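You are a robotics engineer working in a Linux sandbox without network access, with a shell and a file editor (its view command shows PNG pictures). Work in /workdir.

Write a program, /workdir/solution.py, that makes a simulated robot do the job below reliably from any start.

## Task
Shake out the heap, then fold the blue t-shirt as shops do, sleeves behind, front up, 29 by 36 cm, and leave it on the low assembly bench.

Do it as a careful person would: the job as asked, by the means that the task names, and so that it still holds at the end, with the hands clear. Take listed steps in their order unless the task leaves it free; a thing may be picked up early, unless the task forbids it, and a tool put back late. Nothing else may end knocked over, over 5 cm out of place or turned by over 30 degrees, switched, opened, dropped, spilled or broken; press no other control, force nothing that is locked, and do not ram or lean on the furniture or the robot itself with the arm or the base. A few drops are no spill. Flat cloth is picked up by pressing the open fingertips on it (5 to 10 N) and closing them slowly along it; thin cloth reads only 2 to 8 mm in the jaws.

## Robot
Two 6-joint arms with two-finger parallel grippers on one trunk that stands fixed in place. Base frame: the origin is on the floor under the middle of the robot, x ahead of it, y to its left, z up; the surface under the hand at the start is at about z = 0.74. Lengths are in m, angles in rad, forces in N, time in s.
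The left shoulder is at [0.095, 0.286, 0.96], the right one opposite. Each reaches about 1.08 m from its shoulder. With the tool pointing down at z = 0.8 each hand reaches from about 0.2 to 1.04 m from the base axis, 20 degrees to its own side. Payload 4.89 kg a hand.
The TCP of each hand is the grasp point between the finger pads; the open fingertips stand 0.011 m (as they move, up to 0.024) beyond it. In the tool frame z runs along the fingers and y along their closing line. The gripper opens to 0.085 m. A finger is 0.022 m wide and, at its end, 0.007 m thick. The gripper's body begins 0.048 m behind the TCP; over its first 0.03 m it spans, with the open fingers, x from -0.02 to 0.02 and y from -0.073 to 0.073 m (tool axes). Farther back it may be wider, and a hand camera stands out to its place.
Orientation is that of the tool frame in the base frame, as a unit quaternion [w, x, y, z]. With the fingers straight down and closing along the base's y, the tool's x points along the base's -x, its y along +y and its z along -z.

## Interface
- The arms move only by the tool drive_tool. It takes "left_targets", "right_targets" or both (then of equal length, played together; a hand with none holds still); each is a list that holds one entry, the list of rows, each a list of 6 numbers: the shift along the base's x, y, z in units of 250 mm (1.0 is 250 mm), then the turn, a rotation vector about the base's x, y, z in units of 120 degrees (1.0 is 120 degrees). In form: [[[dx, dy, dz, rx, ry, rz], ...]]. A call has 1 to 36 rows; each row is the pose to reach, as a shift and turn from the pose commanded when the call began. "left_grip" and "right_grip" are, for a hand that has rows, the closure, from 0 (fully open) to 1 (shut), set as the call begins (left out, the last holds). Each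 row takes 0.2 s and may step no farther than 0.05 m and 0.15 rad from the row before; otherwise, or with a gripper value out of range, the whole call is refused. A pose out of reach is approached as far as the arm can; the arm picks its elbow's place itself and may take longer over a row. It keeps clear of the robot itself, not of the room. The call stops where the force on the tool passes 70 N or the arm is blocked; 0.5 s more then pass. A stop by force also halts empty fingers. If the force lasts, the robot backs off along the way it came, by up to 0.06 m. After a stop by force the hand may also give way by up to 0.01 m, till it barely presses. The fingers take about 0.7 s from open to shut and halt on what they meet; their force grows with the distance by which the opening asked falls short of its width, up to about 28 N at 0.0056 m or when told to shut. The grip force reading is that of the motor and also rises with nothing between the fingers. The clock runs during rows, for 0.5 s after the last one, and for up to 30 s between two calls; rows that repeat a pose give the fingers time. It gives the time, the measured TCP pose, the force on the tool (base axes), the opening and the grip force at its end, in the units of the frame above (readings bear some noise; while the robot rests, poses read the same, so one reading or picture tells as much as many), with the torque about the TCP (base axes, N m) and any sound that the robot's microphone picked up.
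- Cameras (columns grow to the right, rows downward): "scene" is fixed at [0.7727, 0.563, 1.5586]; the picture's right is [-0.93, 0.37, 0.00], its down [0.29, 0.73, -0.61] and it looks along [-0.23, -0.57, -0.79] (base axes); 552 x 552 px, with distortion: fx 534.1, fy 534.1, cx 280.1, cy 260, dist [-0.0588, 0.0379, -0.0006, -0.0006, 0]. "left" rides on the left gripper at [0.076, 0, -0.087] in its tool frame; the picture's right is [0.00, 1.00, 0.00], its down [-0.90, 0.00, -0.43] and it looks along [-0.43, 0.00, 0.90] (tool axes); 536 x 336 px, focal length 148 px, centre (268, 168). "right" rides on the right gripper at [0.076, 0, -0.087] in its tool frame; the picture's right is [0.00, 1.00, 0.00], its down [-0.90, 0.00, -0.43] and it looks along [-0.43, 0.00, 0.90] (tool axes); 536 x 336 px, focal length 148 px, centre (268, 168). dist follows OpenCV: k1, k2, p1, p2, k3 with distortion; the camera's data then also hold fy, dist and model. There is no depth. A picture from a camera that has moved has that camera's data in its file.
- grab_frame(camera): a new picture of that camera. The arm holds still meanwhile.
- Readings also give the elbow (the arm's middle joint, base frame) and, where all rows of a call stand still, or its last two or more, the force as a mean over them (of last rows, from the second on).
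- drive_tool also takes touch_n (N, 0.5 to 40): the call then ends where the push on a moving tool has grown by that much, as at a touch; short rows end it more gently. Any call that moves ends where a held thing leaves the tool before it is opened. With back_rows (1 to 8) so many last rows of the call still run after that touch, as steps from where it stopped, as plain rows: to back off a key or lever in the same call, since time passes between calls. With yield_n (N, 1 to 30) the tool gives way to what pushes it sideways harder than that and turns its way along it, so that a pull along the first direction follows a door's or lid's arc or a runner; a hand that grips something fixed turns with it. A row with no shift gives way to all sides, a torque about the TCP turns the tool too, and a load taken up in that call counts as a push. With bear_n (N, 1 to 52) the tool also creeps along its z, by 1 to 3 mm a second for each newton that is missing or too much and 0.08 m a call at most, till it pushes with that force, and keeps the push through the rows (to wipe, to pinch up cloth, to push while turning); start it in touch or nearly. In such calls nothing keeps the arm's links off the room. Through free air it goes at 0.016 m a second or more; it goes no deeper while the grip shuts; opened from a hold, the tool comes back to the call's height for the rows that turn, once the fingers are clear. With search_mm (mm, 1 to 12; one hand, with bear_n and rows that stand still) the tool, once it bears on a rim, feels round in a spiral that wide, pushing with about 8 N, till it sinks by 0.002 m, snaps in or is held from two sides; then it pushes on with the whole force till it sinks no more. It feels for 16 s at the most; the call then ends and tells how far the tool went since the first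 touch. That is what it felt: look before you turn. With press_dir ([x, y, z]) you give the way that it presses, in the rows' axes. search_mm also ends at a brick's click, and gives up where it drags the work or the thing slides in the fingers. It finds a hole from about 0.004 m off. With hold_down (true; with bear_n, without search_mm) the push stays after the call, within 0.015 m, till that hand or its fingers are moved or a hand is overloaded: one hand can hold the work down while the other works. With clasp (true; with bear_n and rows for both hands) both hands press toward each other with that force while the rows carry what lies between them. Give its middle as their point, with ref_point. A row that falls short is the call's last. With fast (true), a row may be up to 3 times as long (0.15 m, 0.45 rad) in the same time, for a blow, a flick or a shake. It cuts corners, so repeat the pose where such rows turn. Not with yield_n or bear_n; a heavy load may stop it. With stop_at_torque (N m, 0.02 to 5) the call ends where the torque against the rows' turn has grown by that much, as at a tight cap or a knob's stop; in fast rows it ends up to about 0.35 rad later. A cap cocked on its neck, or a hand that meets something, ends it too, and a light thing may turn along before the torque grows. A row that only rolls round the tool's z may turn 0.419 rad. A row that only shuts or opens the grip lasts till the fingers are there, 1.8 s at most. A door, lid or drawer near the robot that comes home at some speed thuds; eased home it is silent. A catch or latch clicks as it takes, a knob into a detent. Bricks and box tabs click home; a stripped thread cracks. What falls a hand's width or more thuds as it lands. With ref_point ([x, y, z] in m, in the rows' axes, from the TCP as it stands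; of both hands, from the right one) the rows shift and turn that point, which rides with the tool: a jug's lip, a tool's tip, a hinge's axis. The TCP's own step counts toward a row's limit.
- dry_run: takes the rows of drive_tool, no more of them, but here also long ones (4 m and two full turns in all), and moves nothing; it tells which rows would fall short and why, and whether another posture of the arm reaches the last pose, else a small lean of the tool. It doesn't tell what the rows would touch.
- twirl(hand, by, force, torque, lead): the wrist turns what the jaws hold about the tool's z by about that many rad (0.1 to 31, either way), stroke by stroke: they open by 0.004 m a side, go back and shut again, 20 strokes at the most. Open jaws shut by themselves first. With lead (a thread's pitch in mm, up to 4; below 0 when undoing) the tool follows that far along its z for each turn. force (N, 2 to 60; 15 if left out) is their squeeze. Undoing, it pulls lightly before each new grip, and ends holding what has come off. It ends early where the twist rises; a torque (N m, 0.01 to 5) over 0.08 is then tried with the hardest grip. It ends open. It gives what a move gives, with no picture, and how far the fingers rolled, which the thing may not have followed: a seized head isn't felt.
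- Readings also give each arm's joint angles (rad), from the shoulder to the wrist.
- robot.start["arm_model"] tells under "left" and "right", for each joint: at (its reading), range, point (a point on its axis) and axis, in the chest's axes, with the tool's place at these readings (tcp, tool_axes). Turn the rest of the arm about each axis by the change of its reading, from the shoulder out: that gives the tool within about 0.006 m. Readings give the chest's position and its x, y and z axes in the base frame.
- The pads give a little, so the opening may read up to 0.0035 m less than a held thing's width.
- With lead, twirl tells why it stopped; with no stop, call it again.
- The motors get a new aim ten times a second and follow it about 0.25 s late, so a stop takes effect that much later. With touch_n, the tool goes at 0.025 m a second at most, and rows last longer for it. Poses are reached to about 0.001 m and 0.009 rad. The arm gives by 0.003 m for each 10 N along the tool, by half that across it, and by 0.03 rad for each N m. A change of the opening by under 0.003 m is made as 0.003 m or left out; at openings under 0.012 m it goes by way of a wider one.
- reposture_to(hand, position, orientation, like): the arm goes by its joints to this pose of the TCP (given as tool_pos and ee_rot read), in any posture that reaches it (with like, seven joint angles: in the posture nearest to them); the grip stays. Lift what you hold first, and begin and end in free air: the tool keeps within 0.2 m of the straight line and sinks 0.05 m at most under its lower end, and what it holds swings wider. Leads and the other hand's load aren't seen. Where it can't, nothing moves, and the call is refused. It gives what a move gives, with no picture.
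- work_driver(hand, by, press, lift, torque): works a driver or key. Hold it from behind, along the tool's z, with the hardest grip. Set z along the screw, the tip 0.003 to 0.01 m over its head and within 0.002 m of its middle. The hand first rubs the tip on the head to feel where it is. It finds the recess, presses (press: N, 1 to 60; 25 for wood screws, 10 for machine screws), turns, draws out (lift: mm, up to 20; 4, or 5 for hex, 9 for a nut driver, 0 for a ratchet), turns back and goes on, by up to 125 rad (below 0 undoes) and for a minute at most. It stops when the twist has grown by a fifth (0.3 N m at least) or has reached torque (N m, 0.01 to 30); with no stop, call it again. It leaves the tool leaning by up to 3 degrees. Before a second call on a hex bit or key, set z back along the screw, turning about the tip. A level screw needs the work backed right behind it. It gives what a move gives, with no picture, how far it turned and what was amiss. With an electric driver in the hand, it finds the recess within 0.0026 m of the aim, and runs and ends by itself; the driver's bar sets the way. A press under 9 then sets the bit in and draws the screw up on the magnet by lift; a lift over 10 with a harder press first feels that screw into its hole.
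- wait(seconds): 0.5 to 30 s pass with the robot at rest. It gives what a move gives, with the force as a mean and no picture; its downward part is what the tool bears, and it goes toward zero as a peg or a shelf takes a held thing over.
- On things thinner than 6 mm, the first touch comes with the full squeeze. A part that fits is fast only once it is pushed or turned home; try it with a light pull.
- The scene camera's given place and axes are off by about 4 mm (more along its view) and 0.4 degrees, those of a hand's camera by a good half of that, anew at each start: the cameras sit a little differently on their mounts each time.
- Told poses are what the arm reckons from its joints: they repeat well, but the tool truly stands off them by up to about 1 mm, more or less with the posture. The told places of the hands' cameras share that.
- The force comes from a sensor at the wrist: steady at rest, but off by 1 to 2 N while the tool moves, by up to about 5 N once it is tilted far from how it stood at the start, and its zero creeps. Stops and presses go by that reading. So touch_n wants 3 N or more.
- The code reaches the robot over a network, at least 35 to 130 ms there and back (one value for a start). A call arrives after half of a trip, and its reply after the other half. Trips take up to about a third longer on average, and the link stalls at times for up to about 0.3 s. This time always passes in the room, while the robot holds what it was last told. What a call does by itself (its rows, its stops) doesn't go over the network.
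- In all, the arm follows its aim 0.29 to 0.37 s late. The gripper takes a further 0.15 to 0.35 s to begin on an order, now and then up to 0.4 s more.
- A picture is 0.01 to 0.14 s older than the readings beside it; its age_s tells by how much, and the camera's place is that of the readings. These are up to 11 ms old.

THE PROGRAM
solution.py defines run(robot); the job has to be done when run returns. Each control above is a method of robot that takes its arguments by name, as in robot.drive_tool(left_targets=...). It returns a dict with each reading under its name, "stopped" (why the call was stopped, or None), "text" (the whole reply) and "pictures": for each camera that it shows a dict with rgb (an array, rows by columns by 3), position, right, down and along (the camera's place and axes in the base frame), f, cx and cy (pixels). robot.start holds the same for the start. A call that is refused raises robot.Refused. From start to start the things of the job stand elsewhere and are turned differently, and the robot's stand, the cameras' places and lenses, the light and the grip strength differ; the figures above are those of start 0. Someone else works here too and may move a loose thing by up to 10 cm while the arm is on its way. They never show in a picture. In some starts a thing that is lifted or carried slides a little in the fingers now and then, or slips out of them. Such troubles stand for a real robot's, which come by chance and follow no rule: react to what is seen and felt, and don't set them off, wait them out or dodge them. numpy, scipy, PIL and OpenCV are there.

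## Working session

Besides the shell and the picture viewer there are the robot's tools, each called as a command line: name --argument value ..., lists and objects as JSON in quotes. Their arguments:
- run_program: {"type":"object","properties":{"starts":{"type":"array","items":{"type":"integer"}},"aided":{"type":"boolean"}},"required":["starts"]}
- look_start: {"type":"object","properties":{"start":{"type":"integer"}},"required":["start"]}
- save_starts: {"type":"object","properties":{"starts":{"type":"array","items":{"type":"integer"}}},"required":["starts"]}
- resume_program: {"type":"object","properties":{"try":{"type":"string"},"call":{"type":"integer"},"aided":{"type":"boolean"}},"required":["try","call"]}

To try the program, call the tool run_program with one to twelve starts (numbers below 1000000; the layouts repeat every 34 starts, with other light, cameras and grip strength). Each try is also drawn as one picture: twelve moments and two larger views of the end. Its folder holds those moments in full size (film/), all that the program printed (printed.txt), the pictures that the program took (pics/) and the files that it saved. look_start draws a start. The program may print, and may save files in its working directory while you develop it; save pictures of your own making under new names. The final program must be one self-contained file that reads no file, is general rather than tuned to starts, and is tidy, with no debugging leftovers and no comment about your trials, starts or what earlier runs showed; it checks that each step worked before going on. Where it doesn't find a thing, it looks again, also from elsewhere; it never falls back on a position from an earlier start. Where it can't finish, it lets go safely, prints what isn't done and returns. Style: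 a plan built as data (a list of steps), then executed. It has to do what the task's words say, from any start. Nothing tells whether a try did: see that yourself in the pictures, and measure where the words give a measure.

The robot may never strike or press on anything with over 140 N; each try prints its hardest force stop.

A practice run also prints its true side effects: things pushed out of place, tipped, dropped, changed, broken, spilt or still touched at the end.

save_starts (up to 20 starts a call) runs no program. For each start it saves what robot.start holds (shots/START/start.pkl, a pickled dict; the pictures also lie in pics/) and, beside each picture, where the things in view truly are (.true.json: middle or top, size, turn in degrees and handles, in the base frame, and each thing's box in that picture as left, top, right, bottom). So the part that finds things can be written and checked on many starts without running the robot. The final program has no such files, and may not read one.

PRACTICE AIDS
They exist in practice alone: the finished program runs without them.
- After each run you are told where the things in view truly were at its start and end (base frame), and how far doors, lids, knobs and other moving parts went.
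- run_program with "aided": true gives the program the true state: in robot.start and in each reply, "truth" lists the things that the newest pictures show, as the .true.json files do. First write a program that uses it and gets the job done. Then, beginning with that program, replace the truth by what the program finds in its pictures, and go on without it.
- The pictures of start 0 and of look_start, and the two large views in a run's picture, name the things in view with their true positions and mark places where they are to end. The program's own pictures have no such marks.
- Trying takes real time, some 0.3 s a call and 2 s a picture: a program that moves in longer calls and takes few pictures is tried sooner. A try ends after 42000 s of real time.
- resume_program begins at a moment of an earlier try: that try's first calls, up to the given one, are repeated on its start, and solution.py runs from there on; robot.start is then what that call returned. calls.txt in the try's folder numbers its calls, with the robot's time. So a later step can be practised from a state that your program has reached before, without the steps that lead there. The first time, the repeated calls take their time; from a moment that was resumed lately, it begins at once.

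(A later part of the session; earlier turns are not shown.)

View /workdir/v/a.png

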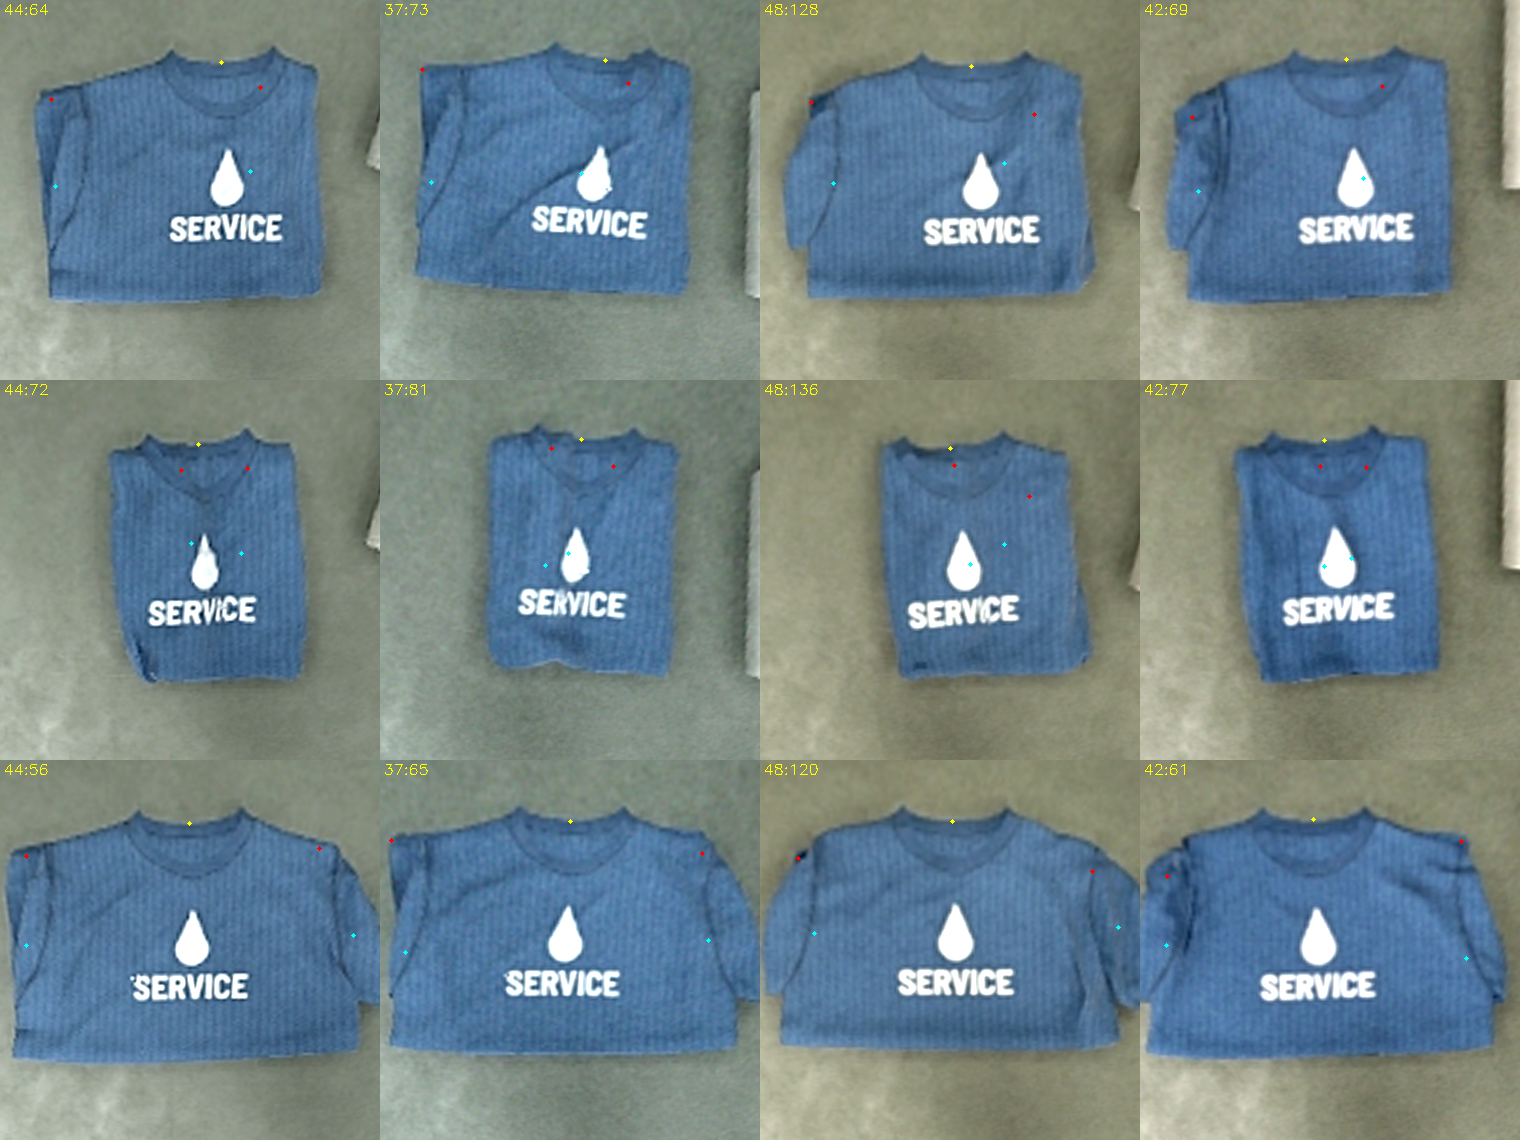

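```bash
cd /workdir; wc -l src/*.py; cat src/a_head.py src/b_kin.py src/c_motion.py
```

```text
   43 src/a_head.py
  111 src/b_kin.py
  120 src/c_motion.py
  171 src/d_view.py
  159 src/e_work.py
  281 src/f_plan.py
  885 total
"""Shake out a heaped t-shirt and fold it as shops do: sleeves behind, front up."""
from collections import Counter
from dataclasses import dataclass
from typing import Callable

import cv2
import numpy as np
from scipy import ndimage
from scipy.spatial import cKDTree
from scipy.spatial.transform import Rotation

HANDS = ("left", "right")
BENCH_Z, BENCH_DEPTH, TOTE_HEIGHT = 0.74, 0.8, 0.075
UP = np.array([0.0, 0.0, 1.0])


class Setback(Exception):
    """A step did not have the result that the next one needs."""


# ---------------------------------------------------------------- plane geometry

def unit(v):
    return np.asarray(v, float) / max(np.linalg.norm(v), 1e-9)


def heading(v):
    return float(np.arctan2(v[1], v[0]))


def toward(angle):
    return np.array([np.cos(angle), np.sin(angle)])


def wrap(angle, period=2 * np.pi):
    return (angle + period / 2) % period - period / 2


def above(xy, height):
    """The point at a height over the bench top."""
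    return np.array([xy[0], xy[1], BENCH_Z + height])


# ---------------------------------------------------------------- arm geometry

SIDE = {"left": 1.0, "right": -1.0}
ARM_BASE = {hand: np.array([0.06, 0.42 * SIDE[hand], 0.96]) for hand in HANDS}
UPPER_ARM, FOREARM, WRIST_OFFSET, WRIST_LINK, TOOL_LENGTH = 0.425, 0.3922, 0.1335, 0.0999, 0.2422
ARM_RADII = np.repeat([0.068, 0.092, 0.057, 0.101, 0.068, 0.05, 0.042, 0.054], [1, 1, 6, 1, 2, 5, 4, 2])
WRIST_SPHERES = slice(14, 17)
ARM_CLEARANCES = (0.07, 0.05, 0.03)
MAX_TWIST, LOW_REACH = 2.0, 0.985
GRIPPER_SPHERES = np.array([(0.076, 0, -0.1, 0.028), (0, 0.055, -0.065, 0.02), (0, -0.055, -0.065, 0.02),
                            (0, 0, -0.11, 0.04), (0, 0, -0.17, 0.045), (0, 0, -0.24, 0.06)])
FINGERS_DOWN = Rotation.from_matrix(np.diag([-1.0, 1.0, -1.0]))
LEANS = np.array([(a, b, 0.0) for a in range(-18, 19) for b in range(-18, 19) if np.hypot(a, b) <= 18]) * 0.08


def tool_turn(yaw=0.0, lean=0.0):
    """Fingers down and closing across the direction yaw, their tips swung toward it by lean."""
    return Rotation.from_euler("ZY", np.stack(np.broadcast_arrays(yaw, np.negative(lean)), -1)) * FINGERS_DOWN


def yaw_of(turn):
    return heading(turn.apply([0.0, 1.0, 0.0])) - np.pi / 2


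def outward(hand, position):
    return heading(position[:2] - ARM_BASE[hand][:2])


def postures(hand, position, turns):
    """For each turn of the tool at a position: whether it is reached with ease, and spheres that cover the arm."""
    def dot(a, b):
        return np.sum(a * b, axis=-1, keepdims=True)

    mirror = np.array([1.0, SIDE[hand], 1.0])
    axes = turns.as_matrix().reshape(-1, 3, 3)
    tool_x, tool_z = axes[:, :, 0] * mirror, axes[:, :, 2] * mirror
    tcp = (position - ARM_BASE[hand]) * mirror
    wrist = tcp - TOOL_LENGTH * tool_z
    radius = np.hypot(wrist[:, :1], wrist[:, 1:2])
    pan = np.arctan2(wrist[:, 1:2], wrist[:, :1]) + np.arcsin(np.minimum(WRIST_OFFSET / radius, 1.0))
    ahead = np.hstack([np.cos(pan), np.sin(pan), 0 * pan])
    aside = np.cross(UP, ahead)
    link = dot(tool_z, ahead) * UP - tool_z[:, 2:] * ahead
    link /= np.sqrt(dot(link, link)) + 1e-9
    offset = WRIST_OFFSET * aside
    forearm_end = wrist - WRIST_LINK * link + offset
    span = np.sqrt(dot(forearm_end, forearm_end))
    roll = np.arctan2(dot(link, np.cross(tool_x, tool_z)), -dot(link, tool_x))
    bend = np.arccos(np.clip((UPPER_ARM ** 2 + span ** 2 - FOREARM ** 2) / (2 * UPPER_ARM * span), -1, 1))
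    slope = np.arctan2(forearm_end[:, 2:], dot(forearm_end, ahead)) + bend
    elbow = UPPER_ARM * (np.cos(slope) * ahead + np.sin(slope) * UP)
    reached = ((radius > 0.27) & (wrist[:, :1] > 0.19) & (np.abs(dot(tool_z, aside)) < 0.92)
               & (span > 0.19) & (span < 0.803) & (np.abs(roll) < 2.9))
    spheres = ([-0.3 * offset, -1.15 * offset] + [part * elbow - offset for part in np.linspace(0.15, 0.9, 6)]
               + [elbow - part * offset for part in (1.15, 0.55)]
               + [elbow + part * (forearm_end - elbow) for part in np.linspace(0, 1, 5)]
               + [forearm_end - offset / 2, forearm_end - offset - 0.02 * link]
               + [wrist + along * tool_z for along in (-0.025, 0.03, 0.08, 0.13, 0.18)])
    return reached[:, 0], np.stack(spheres, axis=1) * mirror + ARM_BASE[hand]


def cheapest_turns(options, clearance):
    """Of each hand's (position, turns, costs), the pair that is reached and keeps the arms apart, or None."""
    usable = []
    for hand in HANDS:
        position, turns, costs = options[hand]
        reached, spheres = postures(hand, position, turns)
        order = np.argsort(costs)
        order = order[reached[order] | (len(costs) == 1)]
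        usable.append((order, costs[order], spheres[order]))
    (left, left_costs, left_spheres), (right, right_costs, right_spheres) = usable
    limits = (ARM_RADII[:, None] + ARM_RADII + clearance) ** 2
    best, least = None, np.inf
    for index, cost, spheres in zip(left, left_costs, left_spheres):
        others = right_spheres[:np.searchsorted(right_costs, least - cost)]
        if not len(others):
            break
        gaps = np.sum(others ** 2, axis=2, keepdims=True) + np.sum(spheres ** 2, axis=1) - 2 * others @ spheres.T
        clear = np.flatnonzero(np.all(gaps > limits, axis=(1, 2)))
        if len(clear):
            best, least = (index, right[clear[0]]), cost + right_costs[clear[0]]
    return best and {hand: options[hand][1][index] for hand, index in zip(HANDS, best)}


def crowding(hand, position, turns, right_bound):
    """For each turn, how deep the gripper, its camera or the wrist come into the bench or a tote beyond right_bound."""
    gripper = position + GRIPPER_SPHERES[:, :3] @ turns.as_matrix().transpose(0, 2, 1)
    centres = np.concatenate([gripper, postures(hand, position, turns)[1][:, WRIST_SPHERES]], axis=1)
    radii = np.r_[GRIPPER_SPHERES[:, 3], ARM_RADII[WRIST_SPHERES] + 0.015]
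    over_bench = centres[..., 2] - radii - BENCH_Z
    off_tote = np.maximum(over_bench - TOTE_HEIGHT, centres[..., 1] - radii - right_bound)
    return np.maximum(0.01 - np.minimum(over_bench, off_tote), 0).max(axis=1)


def fixed_option(position, turn):
    return position, Rotation.concatenate([turn]), np.zeros(1)


def lean_options(position, turn):
    return position, Rotation.from_rotvec(LEANS) * turn, np.sum(LEANS ** 2, axis=1)


def pinch_options(hand, xy, closing):
    """Turns that put both fingertips on the bench at xy, the cheapest upright and closing along a direction."""
    off, lean = (grid.ravel() for grid in np.meshgrid(np.arange(24) * np.pi / 12, np.arange(-8, 8) * 0.1))
    yaw = closing + np.pi / 2 + off
    twist = np.abs(wrap(yaw - outward(hand, xy)))
    costs = 0.25 * wrap(off, np.pi) ** 2 + lean ** 2 + 0.012 * twist ** 2
    return above(xy, 0.02), tool_turn(yaw, lean)[twist < MAX_TWIST], costs[twist < MAX_TWIST]


# ---------------------------------------------------------------- moving the hands

ROW_TIME, ROW_SHIFT, ROW_TURN, MAX_ROWS = 0.2, 0.25, np.radians(120), 36
PLAIN_ROW, FAST_ROW = (0.049, 0.14), (0.148, 0.43)
FULL_OPENING, EMPTY_OPENING = 0.085, 0.0012


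@dataclass
class Waypoint:
    position: np.ndarray
    turn: Rotation
    speed: float = 0.45


class Arms:
    """Both arms, driven through waypoints in the base frame."""

    def __init__(self, robot):
        self.robot = robot
        self.readings = robot.start
        self.right_bound = -np.inf

    def position(self, hand):
        return np.array(self.readings[hand + "_tool_pos"], float)

    def turn(self, hand):
        return Rotation.from_quat(np.roll(self.readings[hand + "_ee_rot"], -1))

    def poses(self, hands):
        return {hand: (self.position(hand), self.turn(hand)) for hand in hands}

    def distance_to(self, poses):
        return max(np.linalg.norm(self.position(hand) - position) for hand, (position, _) in poses.items())

    def holds(self, hand):
        return EMPTY_OPENING < self.readings[hand + "_gripper_width"] < 0.03

    def picture(self, camera):
        return self.robot.grab_frame(camera=camera)["pictures"][camera]

    def drive(self, rows, openings=None, **options):
        """One call of drive_tool; gives the reason if it stopped early."""
        for hand in rows:
            options[hand + "_targets"] = [np.asarray(rows[hand], float).tolist()]
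        for hand, opening in (openings or {}).items():
            options[hand + "_grip"] = 1.0 - opening / FULL_OPENING
        try:
            self.readings = self.robot.drive_tool(**options)
        except self.robot.Refused as refusal:
            raise Setback(f"a move was refused: {refusal}") from refusal
        return self.readings["stopped"]

    def stay(self, hands, rows, opening=None, **options):
        openings = None if opening is None else dict.fromkeys(hands, opening)
        return self.drive({hand: np.zeros((rows, 6)) for hand in hands}, openings, **options)

    def choose(self, options):
        """The cheapest turns for the hands that have options, while any other hand stays where it is."""
        options = {hand: (position, turns, costs + 40 * crowding(hand, position, turns, self.right_bound))
                   for hand, (position, turns, costs) in options.items()}
        options = {hand: options.get(hand) or fixed_option(self.position(hand), self.turn(hand)) for hand in HANDS}
        return next(filter(None, (cheapest_turns(options, clearance) for clearance in ARM_CLEARANCES)), None)

    def leaned(self, poses):
        """The poses, with the tools leaning as far as reach and the room between the arms demand."""
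        turns = self.choose({hand: lean_options(*pose) for hand, pose in poses.items()})
        return {hand: (position, turns[hand] if turns else turn) for hand, (position, turn) in poses.items()}

    def poses_along(self, routes, limits):
        """Row by row, the poses of the hands on routes of equally many waypoints."""
        poses = [self.poses(routes)]
        for leg in zip(*routes.values()):
            goal = {hand: (w.position, w.turn) for hand, w in zip(routes, leg)}
            step = min(w.speed for w in leg) * ROW_TIME
            for pose in between(poses[-1], self.leaned(goal), step, 0.8 * limits[1]):
                poses += between(poses[-1], self.leaned(pose), *limits)
        return poses

    def follow(self, routes, openings=None, touch=None):
        """Move the hands together through their waypoints, or with touch until they meet that force."""
        options, limits = ({"touch_n": touch}, PLAIN_ROW) if touch else ({"fast": True}, FAST_ROW)
        poses, shortfalls = self.poses_along(routes, limits), 0
        while len(poses) > 1:
            rows = rows_of_call(poses)
            count = min(map(len, rows.values()))
            stopped = self.drive(rows, openings, **options)
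            if stopped and touch:
                return
            if stopped or shortfalls > 3:
                raise Setback(stopped or "a hand does not get to its place")
            if self.distance_to(poses[count]) > 0.015:
                shortfalls += 1
                count = min(np.argmin([self.distance_to(pose) for pose in poses[:count + 1]]) + 2, len(poses) - 1)
                here = self.poses(routes)
                poses[count:count + 1] = [here] + between(here, poses[count], *limits)
            poses, openings = poses[count:], None


def rows_of_call(poses):
    """As many of the poses after the first as one call takes, as rows of drive_tool."""
    rows = {hand: [] for hand in poses[0]}
    for pose in poses[1:MAX_ROWS + 1]:
        for hand, (position, turn) in poses[0].items():
            rows[hand].append(np.r_[(pose[hand][0] - position) / ROW_SHIFT,
                                    (pose[hand][1] * turn.inv()).as_rotvec() / ROW_TURN])
        if any(np.linalg.norm(rows[hand][-1][3:]) > 1.2 for hand in rows):
            break
    return rows


def between(start, goal, step, turn_step):
    """Evenly spaced poses of the hands after start, up to and with goal."""
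    shifts = {hand: goal[hand][0] - start[hand][0] for hand in goal}
    turns = {hand: (goal[hand][1] * start[hand][1].inv()).as_rotvec() for hand in goal}
    count = int(np.ceil(max(max(np.linalg.norm(shifts[hand]) / step, np.linalg.norm(turns[hand]) / turn_step, 1)
                            for hand in goal)))
    return [{hand: (start[hand][0] + part * shifts[hand], Rotation.from_rotvec(part * turns[hand]) * start[hand][1])
             for hand in goal} for part in np.arange(1, count + 1) / count]
```

```bash
cd /workdir; cat src/d_view.py
```

```text
# ---------------------------------------------------------------- seeing the bench

CELL = 0.004
GRID = np.stack(np.meshgrid(np.arange(0.1, 1.25, CELL), np.arange(-0.6, 1.3, CELL), indexing="ij"), axis=-1)
OWN_FINGERS = np.array([(20, 336), (114, 229), (170, 222), (201, 183), (227, 183), (220, 232), (212, 252), (323, 252),
                        (315, 232), (309, 183), (335, 183), (365, 222), (421, 229), (516, 336)], np.int32)
SHOULDER_LINE = np.array([(0, 0), (0.04, -0.003), (0.062, -0.012), (0.075, -0.022), (0.09, -0.008), (0.2, 0.036)])


def onto_bench(pictures, height=0.005):
    """Hand camera pictures as one view of GRID from above: its colours, and where it has any."""
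    colours, seen = np.zeros(GRID.shape[:2] + (3,), np.float32), np.zeros(GRID.shape[:2], bool)
    for picture in pictures:
        rays = np.dstack([GRID, np.full(seen.shape, BENCH_Z + height)]) - picture["position"]
        depth = np.maximum(rays @ picture["along"], 1e-3)
        column, row = ((picture[centre] - 0.5 + picture["f"] * (rays @ picture[axis]) / depth).astype(np.float32)
                       for centre, axis in (("cx", "right"), ("cy", "down")))
        free = cv2.fillPoly(np.ones(picture["rgb"].shape[:2], np.float32), [OWN_FINGERS], 0)
        fresh = (cv2.remap(free, column, row, cv2.INTER_LINEAR) > 0.99) & ~seen
        colours[fresh] = cv2.remap(picture["rgb"].astype(np.float32), column, row, cv2.INTER_LINEAR)[fresh]
        seen |= fresh
    return colours, seen


def within(x_range, y_range):
    return np.all((GRID > [x_range[0], y_range[0]]) & (GRID < [x_range[1], y_range[1]]), axis=-1)


def largest(mask, counted=True):
    """The connected part of a mask that has the most counted cells."""
    labels, _ = ndimage.label(mask)
    sizes = np.bincount(labels[mask & counted], minlength=1)
    return mask & (labels == np.argmax(sizes))


@dataclass
class Lane:
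    """The free stretch of the bench: the x of its near edge and the y of the nearest things to the right and left."""
    near: float
    right: float
    left: float

    def at(self, ahead, aside):
        """The place so far from the near edge and from the right bound."""
        return np.array([self.near + ahead, self.right + aside])

    def contains(self, xy, margin):
        x, y = np.moveaxis(xy, -1, 0)
        return ((x > self.near + 0.01) & (x < self.near + BENCH_DEPTH - 0.08)
                & (y > self.right + margin) & (y < self.left - margin))


class View:
    """What hand camera pictures show on the bench: the cloth, its white print and the free lane."""

    def __init__(self, pictures):
        self.camera = pictures[0]["position"]
        colours, self.seen = onto_bench(pictures)
        red, green, blue = np.moveaxis(np.log(cv2.GaussianBlur(colours, (0, 0), 0.7) + 6), -1, 0)
        middle = self.seen & within((0.36, 0.95), (-0.1, 0.8))
        if not middle.any():
            raise Setback("the bench is not in view")
        plain = middle & (blue - red < np.percentile((blue - red)[middle], 15) + 0.15)
        self.blueness, self.greenness, self.brightness = (
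            channel - np.median(channel[plain]) for channel in (blue - red, green - (red + blue) / 2, green))
        bluish = ndimage.binary_opening(self.seen & (self.blueness > 0.22), np.ones((3, 3)))
        pale = self.seen & (self.brightness > 0.25)
        cloth = largest(bluish, middle)
        self.cloth = ndimage.binary_fill_holes(cloth | (pale & ndimage.binary_closing(cloth, np.ones((17, 17)))))
        white = self.cloth & pale
        white &= largest(ndimage.binary_dilation(white, iterations=6), white)
        self.print = GRID[white].mean(axis=0) if white.sum() * CELL ** 2 > 0.002 else None
        self.cells = GRID[self.cloth]
        self.area = len(self.cells) * CELL ** 2
        self.outline = GRID[self.cloth & ~ndimage.binary_erosion(self.cloth)]
        self.tree = cKDTree(self.cells)

    def shows_all_cloth(self):
        return self.area > 0.02 and self.seen[ndimage.binary_dilation(self.cloth, iterations=2)].all()

    def pointedness(self, points, radius):
        """The share of a disc round each point that is free of cloth: 0.5 at an edge, 0.75 at a square corner."""
        return 1 - self.tree.query_ball_point(points, radius, return_length=True) * CELL ** 2 / (np.pi * radius ** 2)

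    def corner(self, direction, points=None):
        """The pointed place of the outline that lies farthest in a direction."""
        points = self.outline if points is None else points
        return points[np.argmax(points @ unit(direction) + 0.08 * self.pointedness(points, 0.04))]

    def nearest_in_reach(self, hand, place):
        beyond = np.maximum(np.linalg.norm(self.outline - ARM_BASE[hand][:2], axis=1) - LOW_REACH, 0)
        return self.outline[np.argmin(np.linalg.norm(self.outline - place, axis=1) + 10 * beyond)]

    def inside(self, tip, depth=0.022):
        """The place on the cloth a little way in from a tip."""
        return tip + depth * unit(self.cells[self.tree.query_ball_point(tip, 0.05)].mean(axis=0) - tip)

    def collar(self, headings, half_width):
        """Where the outline best matches collar and shoulders, the body lying in one of the headings from the neck.

        Gives the mean misfit, the middle of the neck and that heading.
        """
        distances = ndimage.distance_transform_edt(~self.cloth) - ndimage.distance_transform_edt(self.cloth)
        distances = CELL * ndimage.gaussian_filter(distances - 0.5 * np.sign(distances), 0.7)

        def outside(points):
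            return ndimage.map_coordinates(distances, np.moveaxis((points - GRID[0, 0]) / CELL, -1, 0), order=1)

        us = np.arange(-half_width, half_width + 0.005, 0.01)
        vs = np.interp(np.abs(us), *SHOULDER_LINE.T)
        matches = [(np.inf, self.outline[0], 0.0)]
        for angle in headings:
            necks = self.outline[outside(self.outline + 0.03 * toward(angle)) < -0.012]
            gaps = outside(necks[:, None] + np.outer(us, toward(angle + np.pi / 2)) + np.outer(vs, toward(angle)))
            gaps -= np.clip(gaps.mean(axis=1, keepdims=True), -0.006, 0.006)
            matches += [(misfit, neck, angle) for misfit, neck in zip(np.sqrt(np.mean(gaps ** 2, axis=1)), necks)]
        return min(matches, key=lambda match: match[0])

    def near_edge(self):
        """The x of the last straight line across the view before the plain bench top begins."""
        bare = (ndimage.binary_erosion(self.seen, iterations=3) & within((0.15, 0.48), (-0.1, 0.8))
                & ~ndimage.binary_dilation(self.cloth, iterations=8))
        steps = sum(np.abs(ndimage.uniform_filter1d(np.roll(channel, -2, 0) - np.roll(channel, 2, 0), 15, axis=1))
                    for channel in (self.brightness, self.blueness))
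        share = np.sum((steps > 0.05) & bare, axis=1) / np.maximum(np.sum(bare, axis=1), 60)
        return max(GRID[share >= 0.6, 0, 0], default=None)

    def lane(self, near):
        """White things are taken to be as high as a tote, and so to stand nearer to the camera than they seem."""
        others = (ndimage.binary_erosion(self.seen & ~self.cloth, iterations=5)
                  & within((near + 0.03, near + BENCH_DEPTH - 0.06), (-1, 2)))
        coloured = others & ((np.abs(self.blueness) > 0.2) | (np.abs(self.greenness) > 0.1))
        darkest = ndimage.minimum_filter(np.where(others, self.brightness, np.inf), 13)
        brightest = ndimage.maximum_filter(np.where(others, self.brightness, -np.inf), 13)
        white = (others & (self.brightness > np.maximum(np.maximum(darkest + 0.3, brightest - 0.12), 0.3))
                 & ~ndimage.binary_dilation(coloured, iterations=8))
        ys, middle = GRID[0, :, 1], self.camera[1]
        nearer = 1 - TOTE_HEIGHT / (self.camera[2] - BENCH_Z)
        taken = np.r_[ys[coloured.sum(axis=0) >= 3], middle + nearer * (ys[white.sum(axis=0) >= 3] - middle)]
        return Lane(near, max(taken[taken < middle], default=middle - 0.5),
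                    min(taken[taken > middle], default=middle + 0.5))


class Sheet:
    """The cloth measured from an origin: u runs to the left, v away from the robot or, with way -1, toward it."""

    def __init__(self, view, origin, across=(0.0, 1.0), way=1):
        self.origin, self.across = np.asarray(origin), unit(across)
        self.along = way * np.array([self.across[1], -self.across[0]])
        self.u, self.v = self.local(view.cells).T
        self.length = self.v.max()

    def local(self, points):
        return (points - self.origin) @ np.array([self.across, self.along]).T

    def place(self, u, v):
        return self.origin + u * self.across + v * self.along

    def sides(self, vs):
        """At each v, the u of the right and the left edge."""
        return np.array([span(self.u[np.abs(self.v - v) < CELL]) for v in vs]).T

    def first_edge(self, us):
        """At each u, the v where the cloth begins."""
        return np.array([span(self.v[np.abs(self.u - u) < CELL])[0] for u in us])


def span(values):
    return (values.min() - CELL / 4, values.max() + CELL / 4) if len(values) else (np.nan, np.nan)
```

```bash
cd /workdir; cat src/e_work.py
```

```text
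# ---------------------------------------------------------------- handling cloth

PINCH_OPENING, PINCH_FORCE, TAUT_FORCE = 0.05, 7.0, 3.5
ALONG, ACROSS = 0.0, np.pi / 2
LANE_MARGIN = 0.075
APPROACH_HEIGHTS = {"left": (0.26, 0.11, 0.04, 0.028), "right": (0.13, 0.05, 0.033, 0.028)}
RETREAT_HEIGHTS = {"left": 0.2, "right": 0.13}
PARKED = Waypoint(above((0.42, -0.34), 0.36), tool_turn(0.55), 0.7)
VIEWPOINTS = ((0.58, 0.0, 0.0), (0.58, -0.13, 0.12), (0.56, 0.13, 0.12), (0.5, -0.3, -0.1), (0.5, 0.3, -0.1))


class Worker:
    """The moves that the steps of the plan are made of; each raises Setback if it goes wrong."""

    def __init__(self, robot):
        self.arms = Arms(robot)
        self.lane = None
        self.grips = {}

    def time(self):
        return self.arms.readings["time_s"]

    def look_from(self, x, y, lean):
        self.arms.follow({"left": [Waypoint(above((x, y), 0.62), tool_turn(0.0, lean), 0.7)], "right": [PARKED]},
                         dict.fromkeys(HANDS, FULL_OPENING))
        return self.arms.picture("left")

    def survey(self):
        """Look down on the bench, from more places if need be, until the whole shirt and its lane are seen."""
        near, middle = (self.lane.near, (self.lane.right + self.lane.left) / 2 - 0.03) if self.lane else (0.19, 0.35)
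        pictures = []
        for x, aside, lean in VIEWPOINTS:
            pictures.append(self.look_from(x, middle + aside, lean + 1.25 * (near - 0.245)))
            view = View(pictures)
            edge = self.lane.near if self.lane else view.near_edge()
            if edge and view.shows_all_cloth():
                break
        if not edge or view.area < 0.01:
            raise Setback("the shirt is not to be seen on the bench")
        self.lane = View(pictures[:1]).lane(edge)
        self.arms.right_bound = self.lane.right
        return view

    def pinch(self, spots, closing):
        """Press the open fingertips on the cloth and close them at an angle to the line between the spots, or to x."""
        if len(spots) == 2:
            closing += heading(spots["left"] - spots["right"])
        turns = self.arms.choose({hand: pinch_options(hand, spot, closing) for hand, spot in spots.items()})
        if not turns:
            raise Setback("the place to pinch is out of reach")
        self.arms.follow({hand: [Waypoint(above(spot, height), turns[hand], speed)
                                 for height, speed in zip(APPROACH_HEIGHTS[hand], (0.7, 0.5, 0.36, 0.1))]
                          for hand, spot in spots.items()}, dict.fromkeys(spots, PINCH_OPENING))
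        self.arms.stay(spots, 3, bear_n=PINCH_FORCE, press_dir=[0, 0, -1])
        self.arms.stay(spots, 1, 0.0, bear_n=PINCH_FORCE, press_dir=[0, 0, -1])
        self.grips.update({hand: turns[hand] for hand in spots})
        self.check_grips()

    def check_grips(self):
        for hand in self.grips:
            if not self.arms.holds(hand):
                raise Setback(f"the {hand} hand has no cloth")

    def carry(self, paths, touch=None):
        """Move the cloth along each hand's path of (xy, height, speed)."""
        self.arms.follow({hand: [Waypoint(above(xy, height), self.grips[hand], speed) for xy, height, speed in path]
                          for hand, path in paths.items()}, touch=touch)
        self.check_grips()

    def where(self, hand):
        position = self.arms.position(hand)
        return position[:2], position[2] - BENCH_Z

    def gap(self):
        return np.linalg.norm(self.arms.position("left") - self.arms.position("right"))

    def lift(self, places, height):
        """Raise the cloth off the bench and take it to places, the tools upright and turning with its edge."""
        swivel = 0.0
        if len(places) == 2:
            swivel = wrap(heading(places["left"] - places["right"])
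                          - heading(self.arms.position("left") - self.arms.position("right")))
        routes = {}
        for hand, place in places.items():
            xy, now = self.where(hand)
            twist = wrap(yaw_of(self.grips[hand]) - outward(hand, xy)) + swivel
            twist = np.clip(twist + outward(hand, xy) - outward(hand, place), -MAX_TWIST, MAX_TWIST)
            routes[hand] = [Waypoint(above(xy, max(now, RETREAT_HEIGHTS[hand])), self.grips[hand], 0.35)]
            self.grips[hand] = tool_turn(outward(hand, place) + twist)
            routes[hand].append(Waypoint(above(place, height), self.grips[hand], 0.5))
        self.arms.follow(routes)
        self.check_grips()

    def spread(self, middle, height, length):
        """Hang the cloth between the hands, across the lane, and stretch it."""
        gap = min(self.gap() - 0.01, length)
        self.lift({hand: np.add(middle, [0, SIDE[hand] * gap / 2]) for hand in HANDS}, height)
        self.stretch(length)

    def stretch(self, length):
        """Draw the hands apart until the cloth is taut or they are that far apart, then ease off."""
        slack = length - self.gap()
        if slack < 0.02:
            return
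        line = unit(self.where("left")[0] - self.where("right")[0])
        for shift, touch in ((slack / 2, TAUT_FORCE), (-0.006, None)):
            self.carry({hand: [(self.where(hand)[0] + SIDE[hand] * shift * line, self.where(hand)[1], 0.1)]
                        for hand in HANDS}, touch)

    def shake(self):
        self.arms.follow({hand: [Waypoint(position - dip * UP, turn, 0.74) for dip in (0.11, 0.11, 0, 0) * 2]
                          for hand, (position, turn) in self.arms.poses(self.grips).items()})
        self.check_grips()

    def lay(self, path):
        """Move both hands abreast along a path of (x, height, speed); on their way down they close in to the lane."""
        paths = {}
        for hand in HANDS:
            y = self.where(hand)[0][1]
            ys = np.clip(y, self.lane.right + LANE_MARGIN, self.lane.left - LANE_MARGIN), y
            paths[hand] = [((x, np.interp(height, (0.06, 0.45), ys)), height, speed) for x, height, speed in path]
        self.carry(paths)

    def release(self):
        hands, self.grips = list(self.grips), {}
        self.arms.stay(hands, 1, 0.04)
        self.arms.follow({hand: [Waypoint(above(self.where(hand)[0], RETREAT_HEIGHTS[hand]), self.arms.turn(hand), 0.3)]
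                          for hand in hands})

    def pinch_trail_end(self, expected):
        """With the right hand, find and pinch the end of the cloth that trails from the left one."""
        for back in (0.14, 0.0):
            lookout = expected - [0.03, back]
            self.arms.follow({"right": [Waypoint(above(lookout, 0.28), tool_turn(1.2, 0.4), 0.7)]})
            view = View([self.arms.picture("right")])
            if view.area < 0.005:
                continue
            tip = view.corner([0, -1])
            if view.seen[np.linalg.norm(GRID - tip, axis=-1) < 0.03].all() and self.lane.contains(tip, 0.03):
                spot = view.inside(tip, 0.018)
                return self.pinch({"right": spot}, heading(spot - tip) + ACROSS)
        raise Setback("the end of the trail is not in view")

    def let_go(self):
        """Put down in the lane whatever is still held, and open the hands."""
        for hand in [hand for hand in self.grips if not self.arms.holds(hand)]:
            xy, height = self.where(hand)
            away = [Waypoint(above(xy, max(height, 0.2)), self.arms.turn(hand), 0.3)] + [PARKED] * (hand == "right")
            self.grips.pop(hand)
            self.arms.follow({hand: away}, {hand: PINCH_OPENING})
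        if self.grips:
            low, high = self.lane.at(0.12, 0.12), (self.lane.near + 0.65, self.lane.left - 0.15)
            places = {hand: np.clip(self.where(hand)[0], low, high) for hand in self.grips}
            try:
                self.carry({hand: [(xy, self.where(hand)[1], 0.4), (xy, 0.08, 0.4)] for hand, xy in places.items()})
            finally:
                self.release()
```

```bash
cd /workdir; cat src/f_plan.py
```

```text
# ---------------------------------------------------------------- the steps

PACKET_WIDTH, PACKET_LENGTH, TOLERANCE = 0.29, 0.36, 0.03
HEM_WIDTH, SHOULDER_HOLD = 0.47, 0.2
FOLD_BULGES = {"right": 0.007, "left": 0.033}
LANDS_FIRST = np.array([-1.0, -0.1])
TIME_LIMIT = 560.0


def reach_ahead(y, radius):
    """The largest x at which the right hand is within a radius of its arm's base."""
    base = ARM_BASE["right"]
    return base[0] + np.sqrt(max(radius ** 2 - (y - base[1]) ** 2, 0.1))


def lay_away(lane, length, drop):
    """Spread and shake the cloth, which hangs by drop, then lay it down with its lower end toward the robot."""
    middle = min((lane.right + lane.left) / 2, lane.right + LANE_MARGIN + length / 2)
    end = min(lane.near + 0.66, reach_ahead(lane.right + LANE_MARGIN, LOW_REACH - 0.02))
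    landing = max(end - drop + 0.06, lane.near + 0.1)
    path = [(landing, drop, 0.35), (end, drop + landing - end, 0.35), (end, 0.05, 0.3)]
    return [(Worker.spread, (max(landing - 0.15, 0.29), middle), drop + 0.11, length), (Worker.shake,),
            (Worker.lay, path), (Worker.release,)]


def lay_away_by(tips, view, lane):
    spots = {hand: view.inside(view.nearest_in_reach(hand, tip), 0.026) for hand, tip in zip(HANDS, tips)}
    return [(Worker.pinch, spots, ACROSS), *lay_away(lane, 0.68, 0.55)]


def shake_out(view, lane, attempt):
    """Hang the shirt by a tip and shake it, take its lowest corner as well, and lay it out between the two."""
    tips = view.outline[lane.contains(view.outline, 0.06)]
    if not len(tips):
        return None
    offsets = tips - view.cells.mean(axis=0)
    scores = view.pointedness(tips, 0.06) + 0.3 * np.linalg.norm(offsets, axis=1)
    if attempt:
        scores += offsets @ LANDS_FIRST
    if attempt % 3 == 2:
        scores -= np.linalg.norm(tips - tips[np.argmax(scores)], axis=1) < 0.12
    tip = tips[np.argmax(scores)]
    spot = view.inside(tip, 0.018)
    start = np.array([lane.near + 0.2, min(max(lane.right - 0.06, 0.0), lane.left - 0.78)])
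    trail = [(start + [0, aside], height, 0.4) for aside, height in ((0.1, 0.87), (0.56, 0.43), (0.66, 0.38))]
    return [(Worker.pinch, {"left": spot}, heading(spot - tip) + ACROSS), (Worker.lift, {"left": start}, 0.9),
            (Worker.shake,), (Worker.carry, {"left": trail}), (Worker.pinch_trail_end, start + [0, 0.25]),
            *lay_away(lane, 0.77, 0.48)]


def sleeve_tips(view):
    """The left and right sleeve tip, if the collar shows on the near side; a poor match needs both to stand far out."""
    misfit, neck, angle = view.collar(np.arange(-1.4, 1.4, 0.06), 0.13)
    down, across = toward(angle), toward(angle + np.pi / 2)
    upper_part = view.outline[(view.outline - neck) @ down < 0.25]
    tips = [view.corner(SIDE[hand] * across - 0.5 * down, upper_part) for hand in HANDS]
    shorter = min(abs((tip - neck) @ across) for tip in tips)
    return shorter > 0.2 and misfit < (0.0056 if shorter > 0.28 else 0.004) and tips


def spread_sleeves(view, lane, _):
    """Hang the shirt by its sleeves, so that the hem falls straight, and lay it down with the hem toward the robot."""
    tips = sleeve_tips(view)
    return tips and lay_away_by(tips, view, lane)


def near_hem(view):
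    """The near corners, if the near end is a straight edge about as wide as the hem, between parallel sides."""
    across = np.array([0.0, 1.0])
    for _ in range(2):
        left, right = (view.corner(SIDE[hand] * across + [-across[1], across[0]]) for hand in HANDS)
        across = unit(left - right)
    sheet, width = Sheet(view, (left + right) / 2, across), np.linalg.norm(left - right)
    sags = sheet.first_edge(np.linspace(-0.4, 0.4, 9) * width)
    flare = np.ptp(sheet.sides(np.arange(0.05, 0.26, 0.02)), axis=0) - width
    found = (across[1] > 0.9 and -0.13 < width - HEM_WIDTH < 0.06 and sheet.length > 0.36
             and np.all(np.abs(sags) < 0.04) and np.all((flare > -0.07) & (flare < 0.13)))
    return found and (left, right)


def slanting_hem(view):
    """With no collar in sight, the hem runs from the left end to the near tip, if these are a hem's width apart."""
    left, right = view.corner([0.2, 1]), view.corner([-1, 0.1])
    found = (view.area > 0.11 and -0.17 < np.linalg.norm(left - right) - HEM_WIDTH < 0.04 and left[1] > right[1] + 0.1
             and view.pointedness(right[None], 0.1)[0] > 0.62 and not sleeve_tips(view))
    return found and (left, right)


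def hem_spots(view):
    corners = near_hem(view) or slanting_hem(view)
    return corners and {hand: view.inside(corner, 0.028) for hand, corner in zip(HANDS, corners)}


def beyond_reach(spots):
    return np.linalg.norm(spots["right"] - ARM_BASE["right"][:2]) - LOW_REACH


def draw_hem(view, lane, _):
    """With the left hand, draw the hem's right corner to where the right hand reaches it."""
    spots = hem_spots(view)
    if not spots or beyond_reach(spots) <= 0:
        return None
    spot = spots["right"]
    goal = spot + (beyond_reach(spots) + 0.06) * unit(ARM_BASE["right"][:2] - spot)
    goal[0] = max(goal[0], lane.near + 0.08)
    return [(Worker.pinch, {"left": spot}, heading(spots["left"] - spot)),
            (Worker.carry, {"left": [(spot, 0.05, 0.2), (goal, 0.05, 0.25), (goal, 0.034, 0.1)]}), (Worker.release,)]


def spread_shoulders(view, lane, _):
    """Hang the shirt by its hem, so that the collar falls open, and lay it down with the collar away from the robot."""
    spots = hem_spots(view)
    if not spots or beyond_reach(spots) > 0:
        return None
    y = lane.right + 0.33
    far, end = min(reach_ahead(y - 0.22, 0.9), lane.near + 0.52), max(lane.near + 0.08, 0.31)
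    path = [(far - 0.02, 0.69, 0.3), (far - 0.22, 0.53, 0.3), (end, 0.74 + end - far, 0.35), (end, 0.05, 0.3)]
    return [(Worker.pinch, spots, ALONG), (Worker.spread, (far, y), 0.72, HEM_WIDTH + 0.03), (Worker.shake,),
            (Worker.lay, path), (Worker.release,)]


def spread_body(view, lane, _):
    """With the collar still tucked in, lay the shirt out by its far corners, to hang it by the hem once more."""
    tips = [view.corner([1, SIDE[hand]]) for hand in HANDS]
    return view.area > 0.11 and np.linalg.norm(tips[0] - tips[1]) > 0.3 and lay_away_by(tips, view, lane)


def shoulder_spots(view):
    """A place on each shoulder, if the far end shows the collar in the middle and both shoulders flat."""
    misfit, neck, angle = view.collar(np.pi + np.arange(-0.5, 0.5, 0.03), 0.13)
    sheet = Sheet(view, neck, toward(angle - np.pi / 2), -1)
    us = np.array([SHOULDER_HOLD, -SHOULDER_HOLD])
    vs = sheet.first_edge(us)
    found = misfit < 0.0045 and np.all((vs > 0.005) & (vs < 0.09)) and abs(np.mean(sheet.u)) < 0.04
    return found and {hand: sheet.place(u, v + 0.02) for hand, u, v in zip(HANDS, us, vs)}


def fold_in_half(view, lane, _):
    """Hang the shirt by its shoulders, lay the hem half down on its front, and lay the chest back over it."""
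    spots = shoulder_spots(view)
    if not spots:
        return None
    y = lane.right + 0.32
    way, landing = 1, lane.near + 0.13
    if view.print is not None:
        way, landing = -1, min(lane.near + 0.45, reach_ahead(y - SHOULDER_HOLD, 0.92))
    chest = PACKET_LENGTH - 0.055
    turn = landing + way * (0.66 - chest)
    path = [(landing, 0.66, 0.25), (turn, chest + 0.024, 0.3), (turn - way * 0.03, chest + 0.024, 0.1),
            (turn - way * (chest + 0.02), 0.04, 0.25), (turn - way * (chest + 0.03), 0.035, 0.1)]
    return [(Worker.pinch, spots, ALONG), (Worker.spread, (landing - way * 0.03, y), 0.69, 2 * SHOULDER_HOLD + 0.03),
            (Worker.lay, path), (Worker.release,)]


def folded_sheet(view):
    """The shirt measured from its cross fold, right below the print, if it lies folded in half with the front up."""
    if view.print is None:
        return None
    sheet = Sheet(view, view.print)
    way = 1 if sheet.length > -sheet.v.min() else -1
    sheet, us = Sheet(view, view.print, way=way), np.linspace(-0.1, 0.1, 11)
    for _ in range(2):
        vs = sheet.first_edge(us)
        if np.isnan(vs).any():
            return None
        slope, _ = np.polyfit(us, vs, 1)
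        sheet = Sheet(view, view.print, sheet.across + slope * sheet.along, way)
    sheet = Sheet(view, sheet.place(0.0, np.mean(sheet.first_edge(us))), sheet.across, way)
    found = abs(sheet.length - PACKET_LENGTH) < 1.5 * TOLERANCE and np.ptp(vs) < 0.03 and sheet.across[1] > 0.9
    return found and sheet


def fold_under(sheet, side, u, drag):
    """Lift the shirt by a lengthwise line, so that the part beyond it hangs, and lay the line down over that part."""
    spots = sorted((sheet.place(u, v) for v in (0.035, sheet.length - 0.09)), key=lambda spot: -spot[0])
    out = SIDE[side] * sheet.across
    path = ((-0.02, 0.08, 0.25), (drag - 0.18, 0.22, 0.25), (drag - 0.12, 0.1, 0.25), (drag - 0.055, 0.05, 0.2),
            (drag, 0.041, 0.15))
    return [(Worker.pinch, dict(zip(HANDS, spots)), ACROSS),
            (Worker.carry, {hand: [(spot + shift * out, height, speed) for shift, height, speed in path]
                            for hand, spot in zip(HANDS, spots)}), (Worker.release,)]


def fold_right(view, lane, _):
    """Fold the right side and its sleeve under; while the left side lies open, a pull to the right smooths them."""
    sheet = folded_sheet(view)
    if not sheet or -sheet.u.min() < PACKET_WIDTH / 2 + TOLERANCE:
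        return None
    u = FOLD_BULGES["right"] - PACKET_WIDTH / 2
    room = sheet.place(u, PACKET_LENGTH / 2)[1] - lane.right - 0.085
    return fold_under(sheet, "right", u, np.clip(room, 0.015, 0.12 if sheet.u.max() > 0.22 else 0.015))


def fold_left(view, lane, _):
    """Fold the left side and its sleeve under, at the packet's width from the right edge."""
    sheet = folded_sheet(view)
    if not sheet or -sheet.u.min() >= PACKET_WIDTH / 2 + TOLERANCE or np.ptp(sheet.u) < PACKET_WIDTH + TOLERANCE:
        return None
    right = np.mean(sheet.sides(np.arange(0.04, 0.28, 0.02))[0])
    return fold_under(sheet, "left", right + PACKET_WIDTH - FOLD_BULGES["left"], 0.015)


def packet_size(view):
    """The width and length of the folded shirt, or None if it is not a square packet with the print on top."""
    sheet = folded_sheet(view)
    if not sheet:
        return None
    width, length = np.ptp(sheet.u), np.ptp(sheet.v)
    neat = (abs(width - PACKET_WIDTH) < TOLERANCE and view.area > 0.8 * width * length
            and abs(sheet.u.min() + sheet.u.max()) < 0.08)
    return (width, length) if neat else None


@dataclass(frozen=True)
class Step:
    """build(view, lane, attempt) gives the step's moves if the shirt lies ready for it.

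    It may come right after the steps in after, or after any if there are none, and so many times for each shaking out.
    """
    name: str
    build: Callable
    attempts: int
    after: tuple = ()


LAID_OUT = (shake_out, spread_sleeves, spread_body, draw_hem)
FOLDED = (fold_in_half, fold_right, fold_left)
PLAN = [
    Step("shake out the heap", shake_out, 12),
    Step("spread the sleeves", spread_sleeves, 3, LAID_OUT),
    Step("spread the body again", spread_body, 2, (spread_shoulders,)),
    Step("draw the hem within reach", draw_hem, 3, LAID_OUT),
    Step("spread the shoulders", spread_shoulders, 4, LAID_OUT),
    Step("fold the hem half behind", fold_in_half, 3, (spread_shoulders,)),
    Step("fold the right side behind", fold_right, 3, FOLDED),
    Step("fold the left side behind", fold_left, 3, FOLDED),
]


# ---------------------------------------------------------------- running the plan

def next_step(view, lane, last, attempts):
    """The latest step of the plan that may follow the last one and that the shirt lies ready for, with its moves."""
    for step in reversed(PLAN):
        due = attempts[step.build] < step.attempts and (last in step.after or not step.after)
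        moves = due and step.build(view, lane, attempts[step.build])
        if moves:
            return step, moves
    raise Setback("no step of the plan fits how the shirt lies")


def work(worker, last=None):
    """Look, do the next step and look again, until the shirt is folded; gives its size."""
    attempts = Counter()
    while True:
        view = worker.survey()
        size = last in FOLDED and packet_size(view)
        if size:
            return size
        if worker.time() > TIME_LIMIT:
            raise Setback("the time is up")
        step, moves = next_step(view, worker.lane, last, attempts)
        if step.build is shake_out:
            attempts = Counter({shake_out: attempts[shake_out]})
        attempts[step.build] += 1
        print(f"{worker.time():.0f} s: {step.name}")
        try:
            for move, *arguments in moves:
                move(worker, *arguments)
            last = step.build
        except Setback as setback:
            print(f"  broken off: {setback}")
            worker.let_go()


def run(robot):
    try:
        width, length = work(Worker(robot))
        print(f"Done: the shirt lies folded, front up, {100 * width:.0f} by {100 * length:.0f} cm.")
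    except Setback as setback:
        print(f"Not done: the shirt is not folded, as {setback}.")
```

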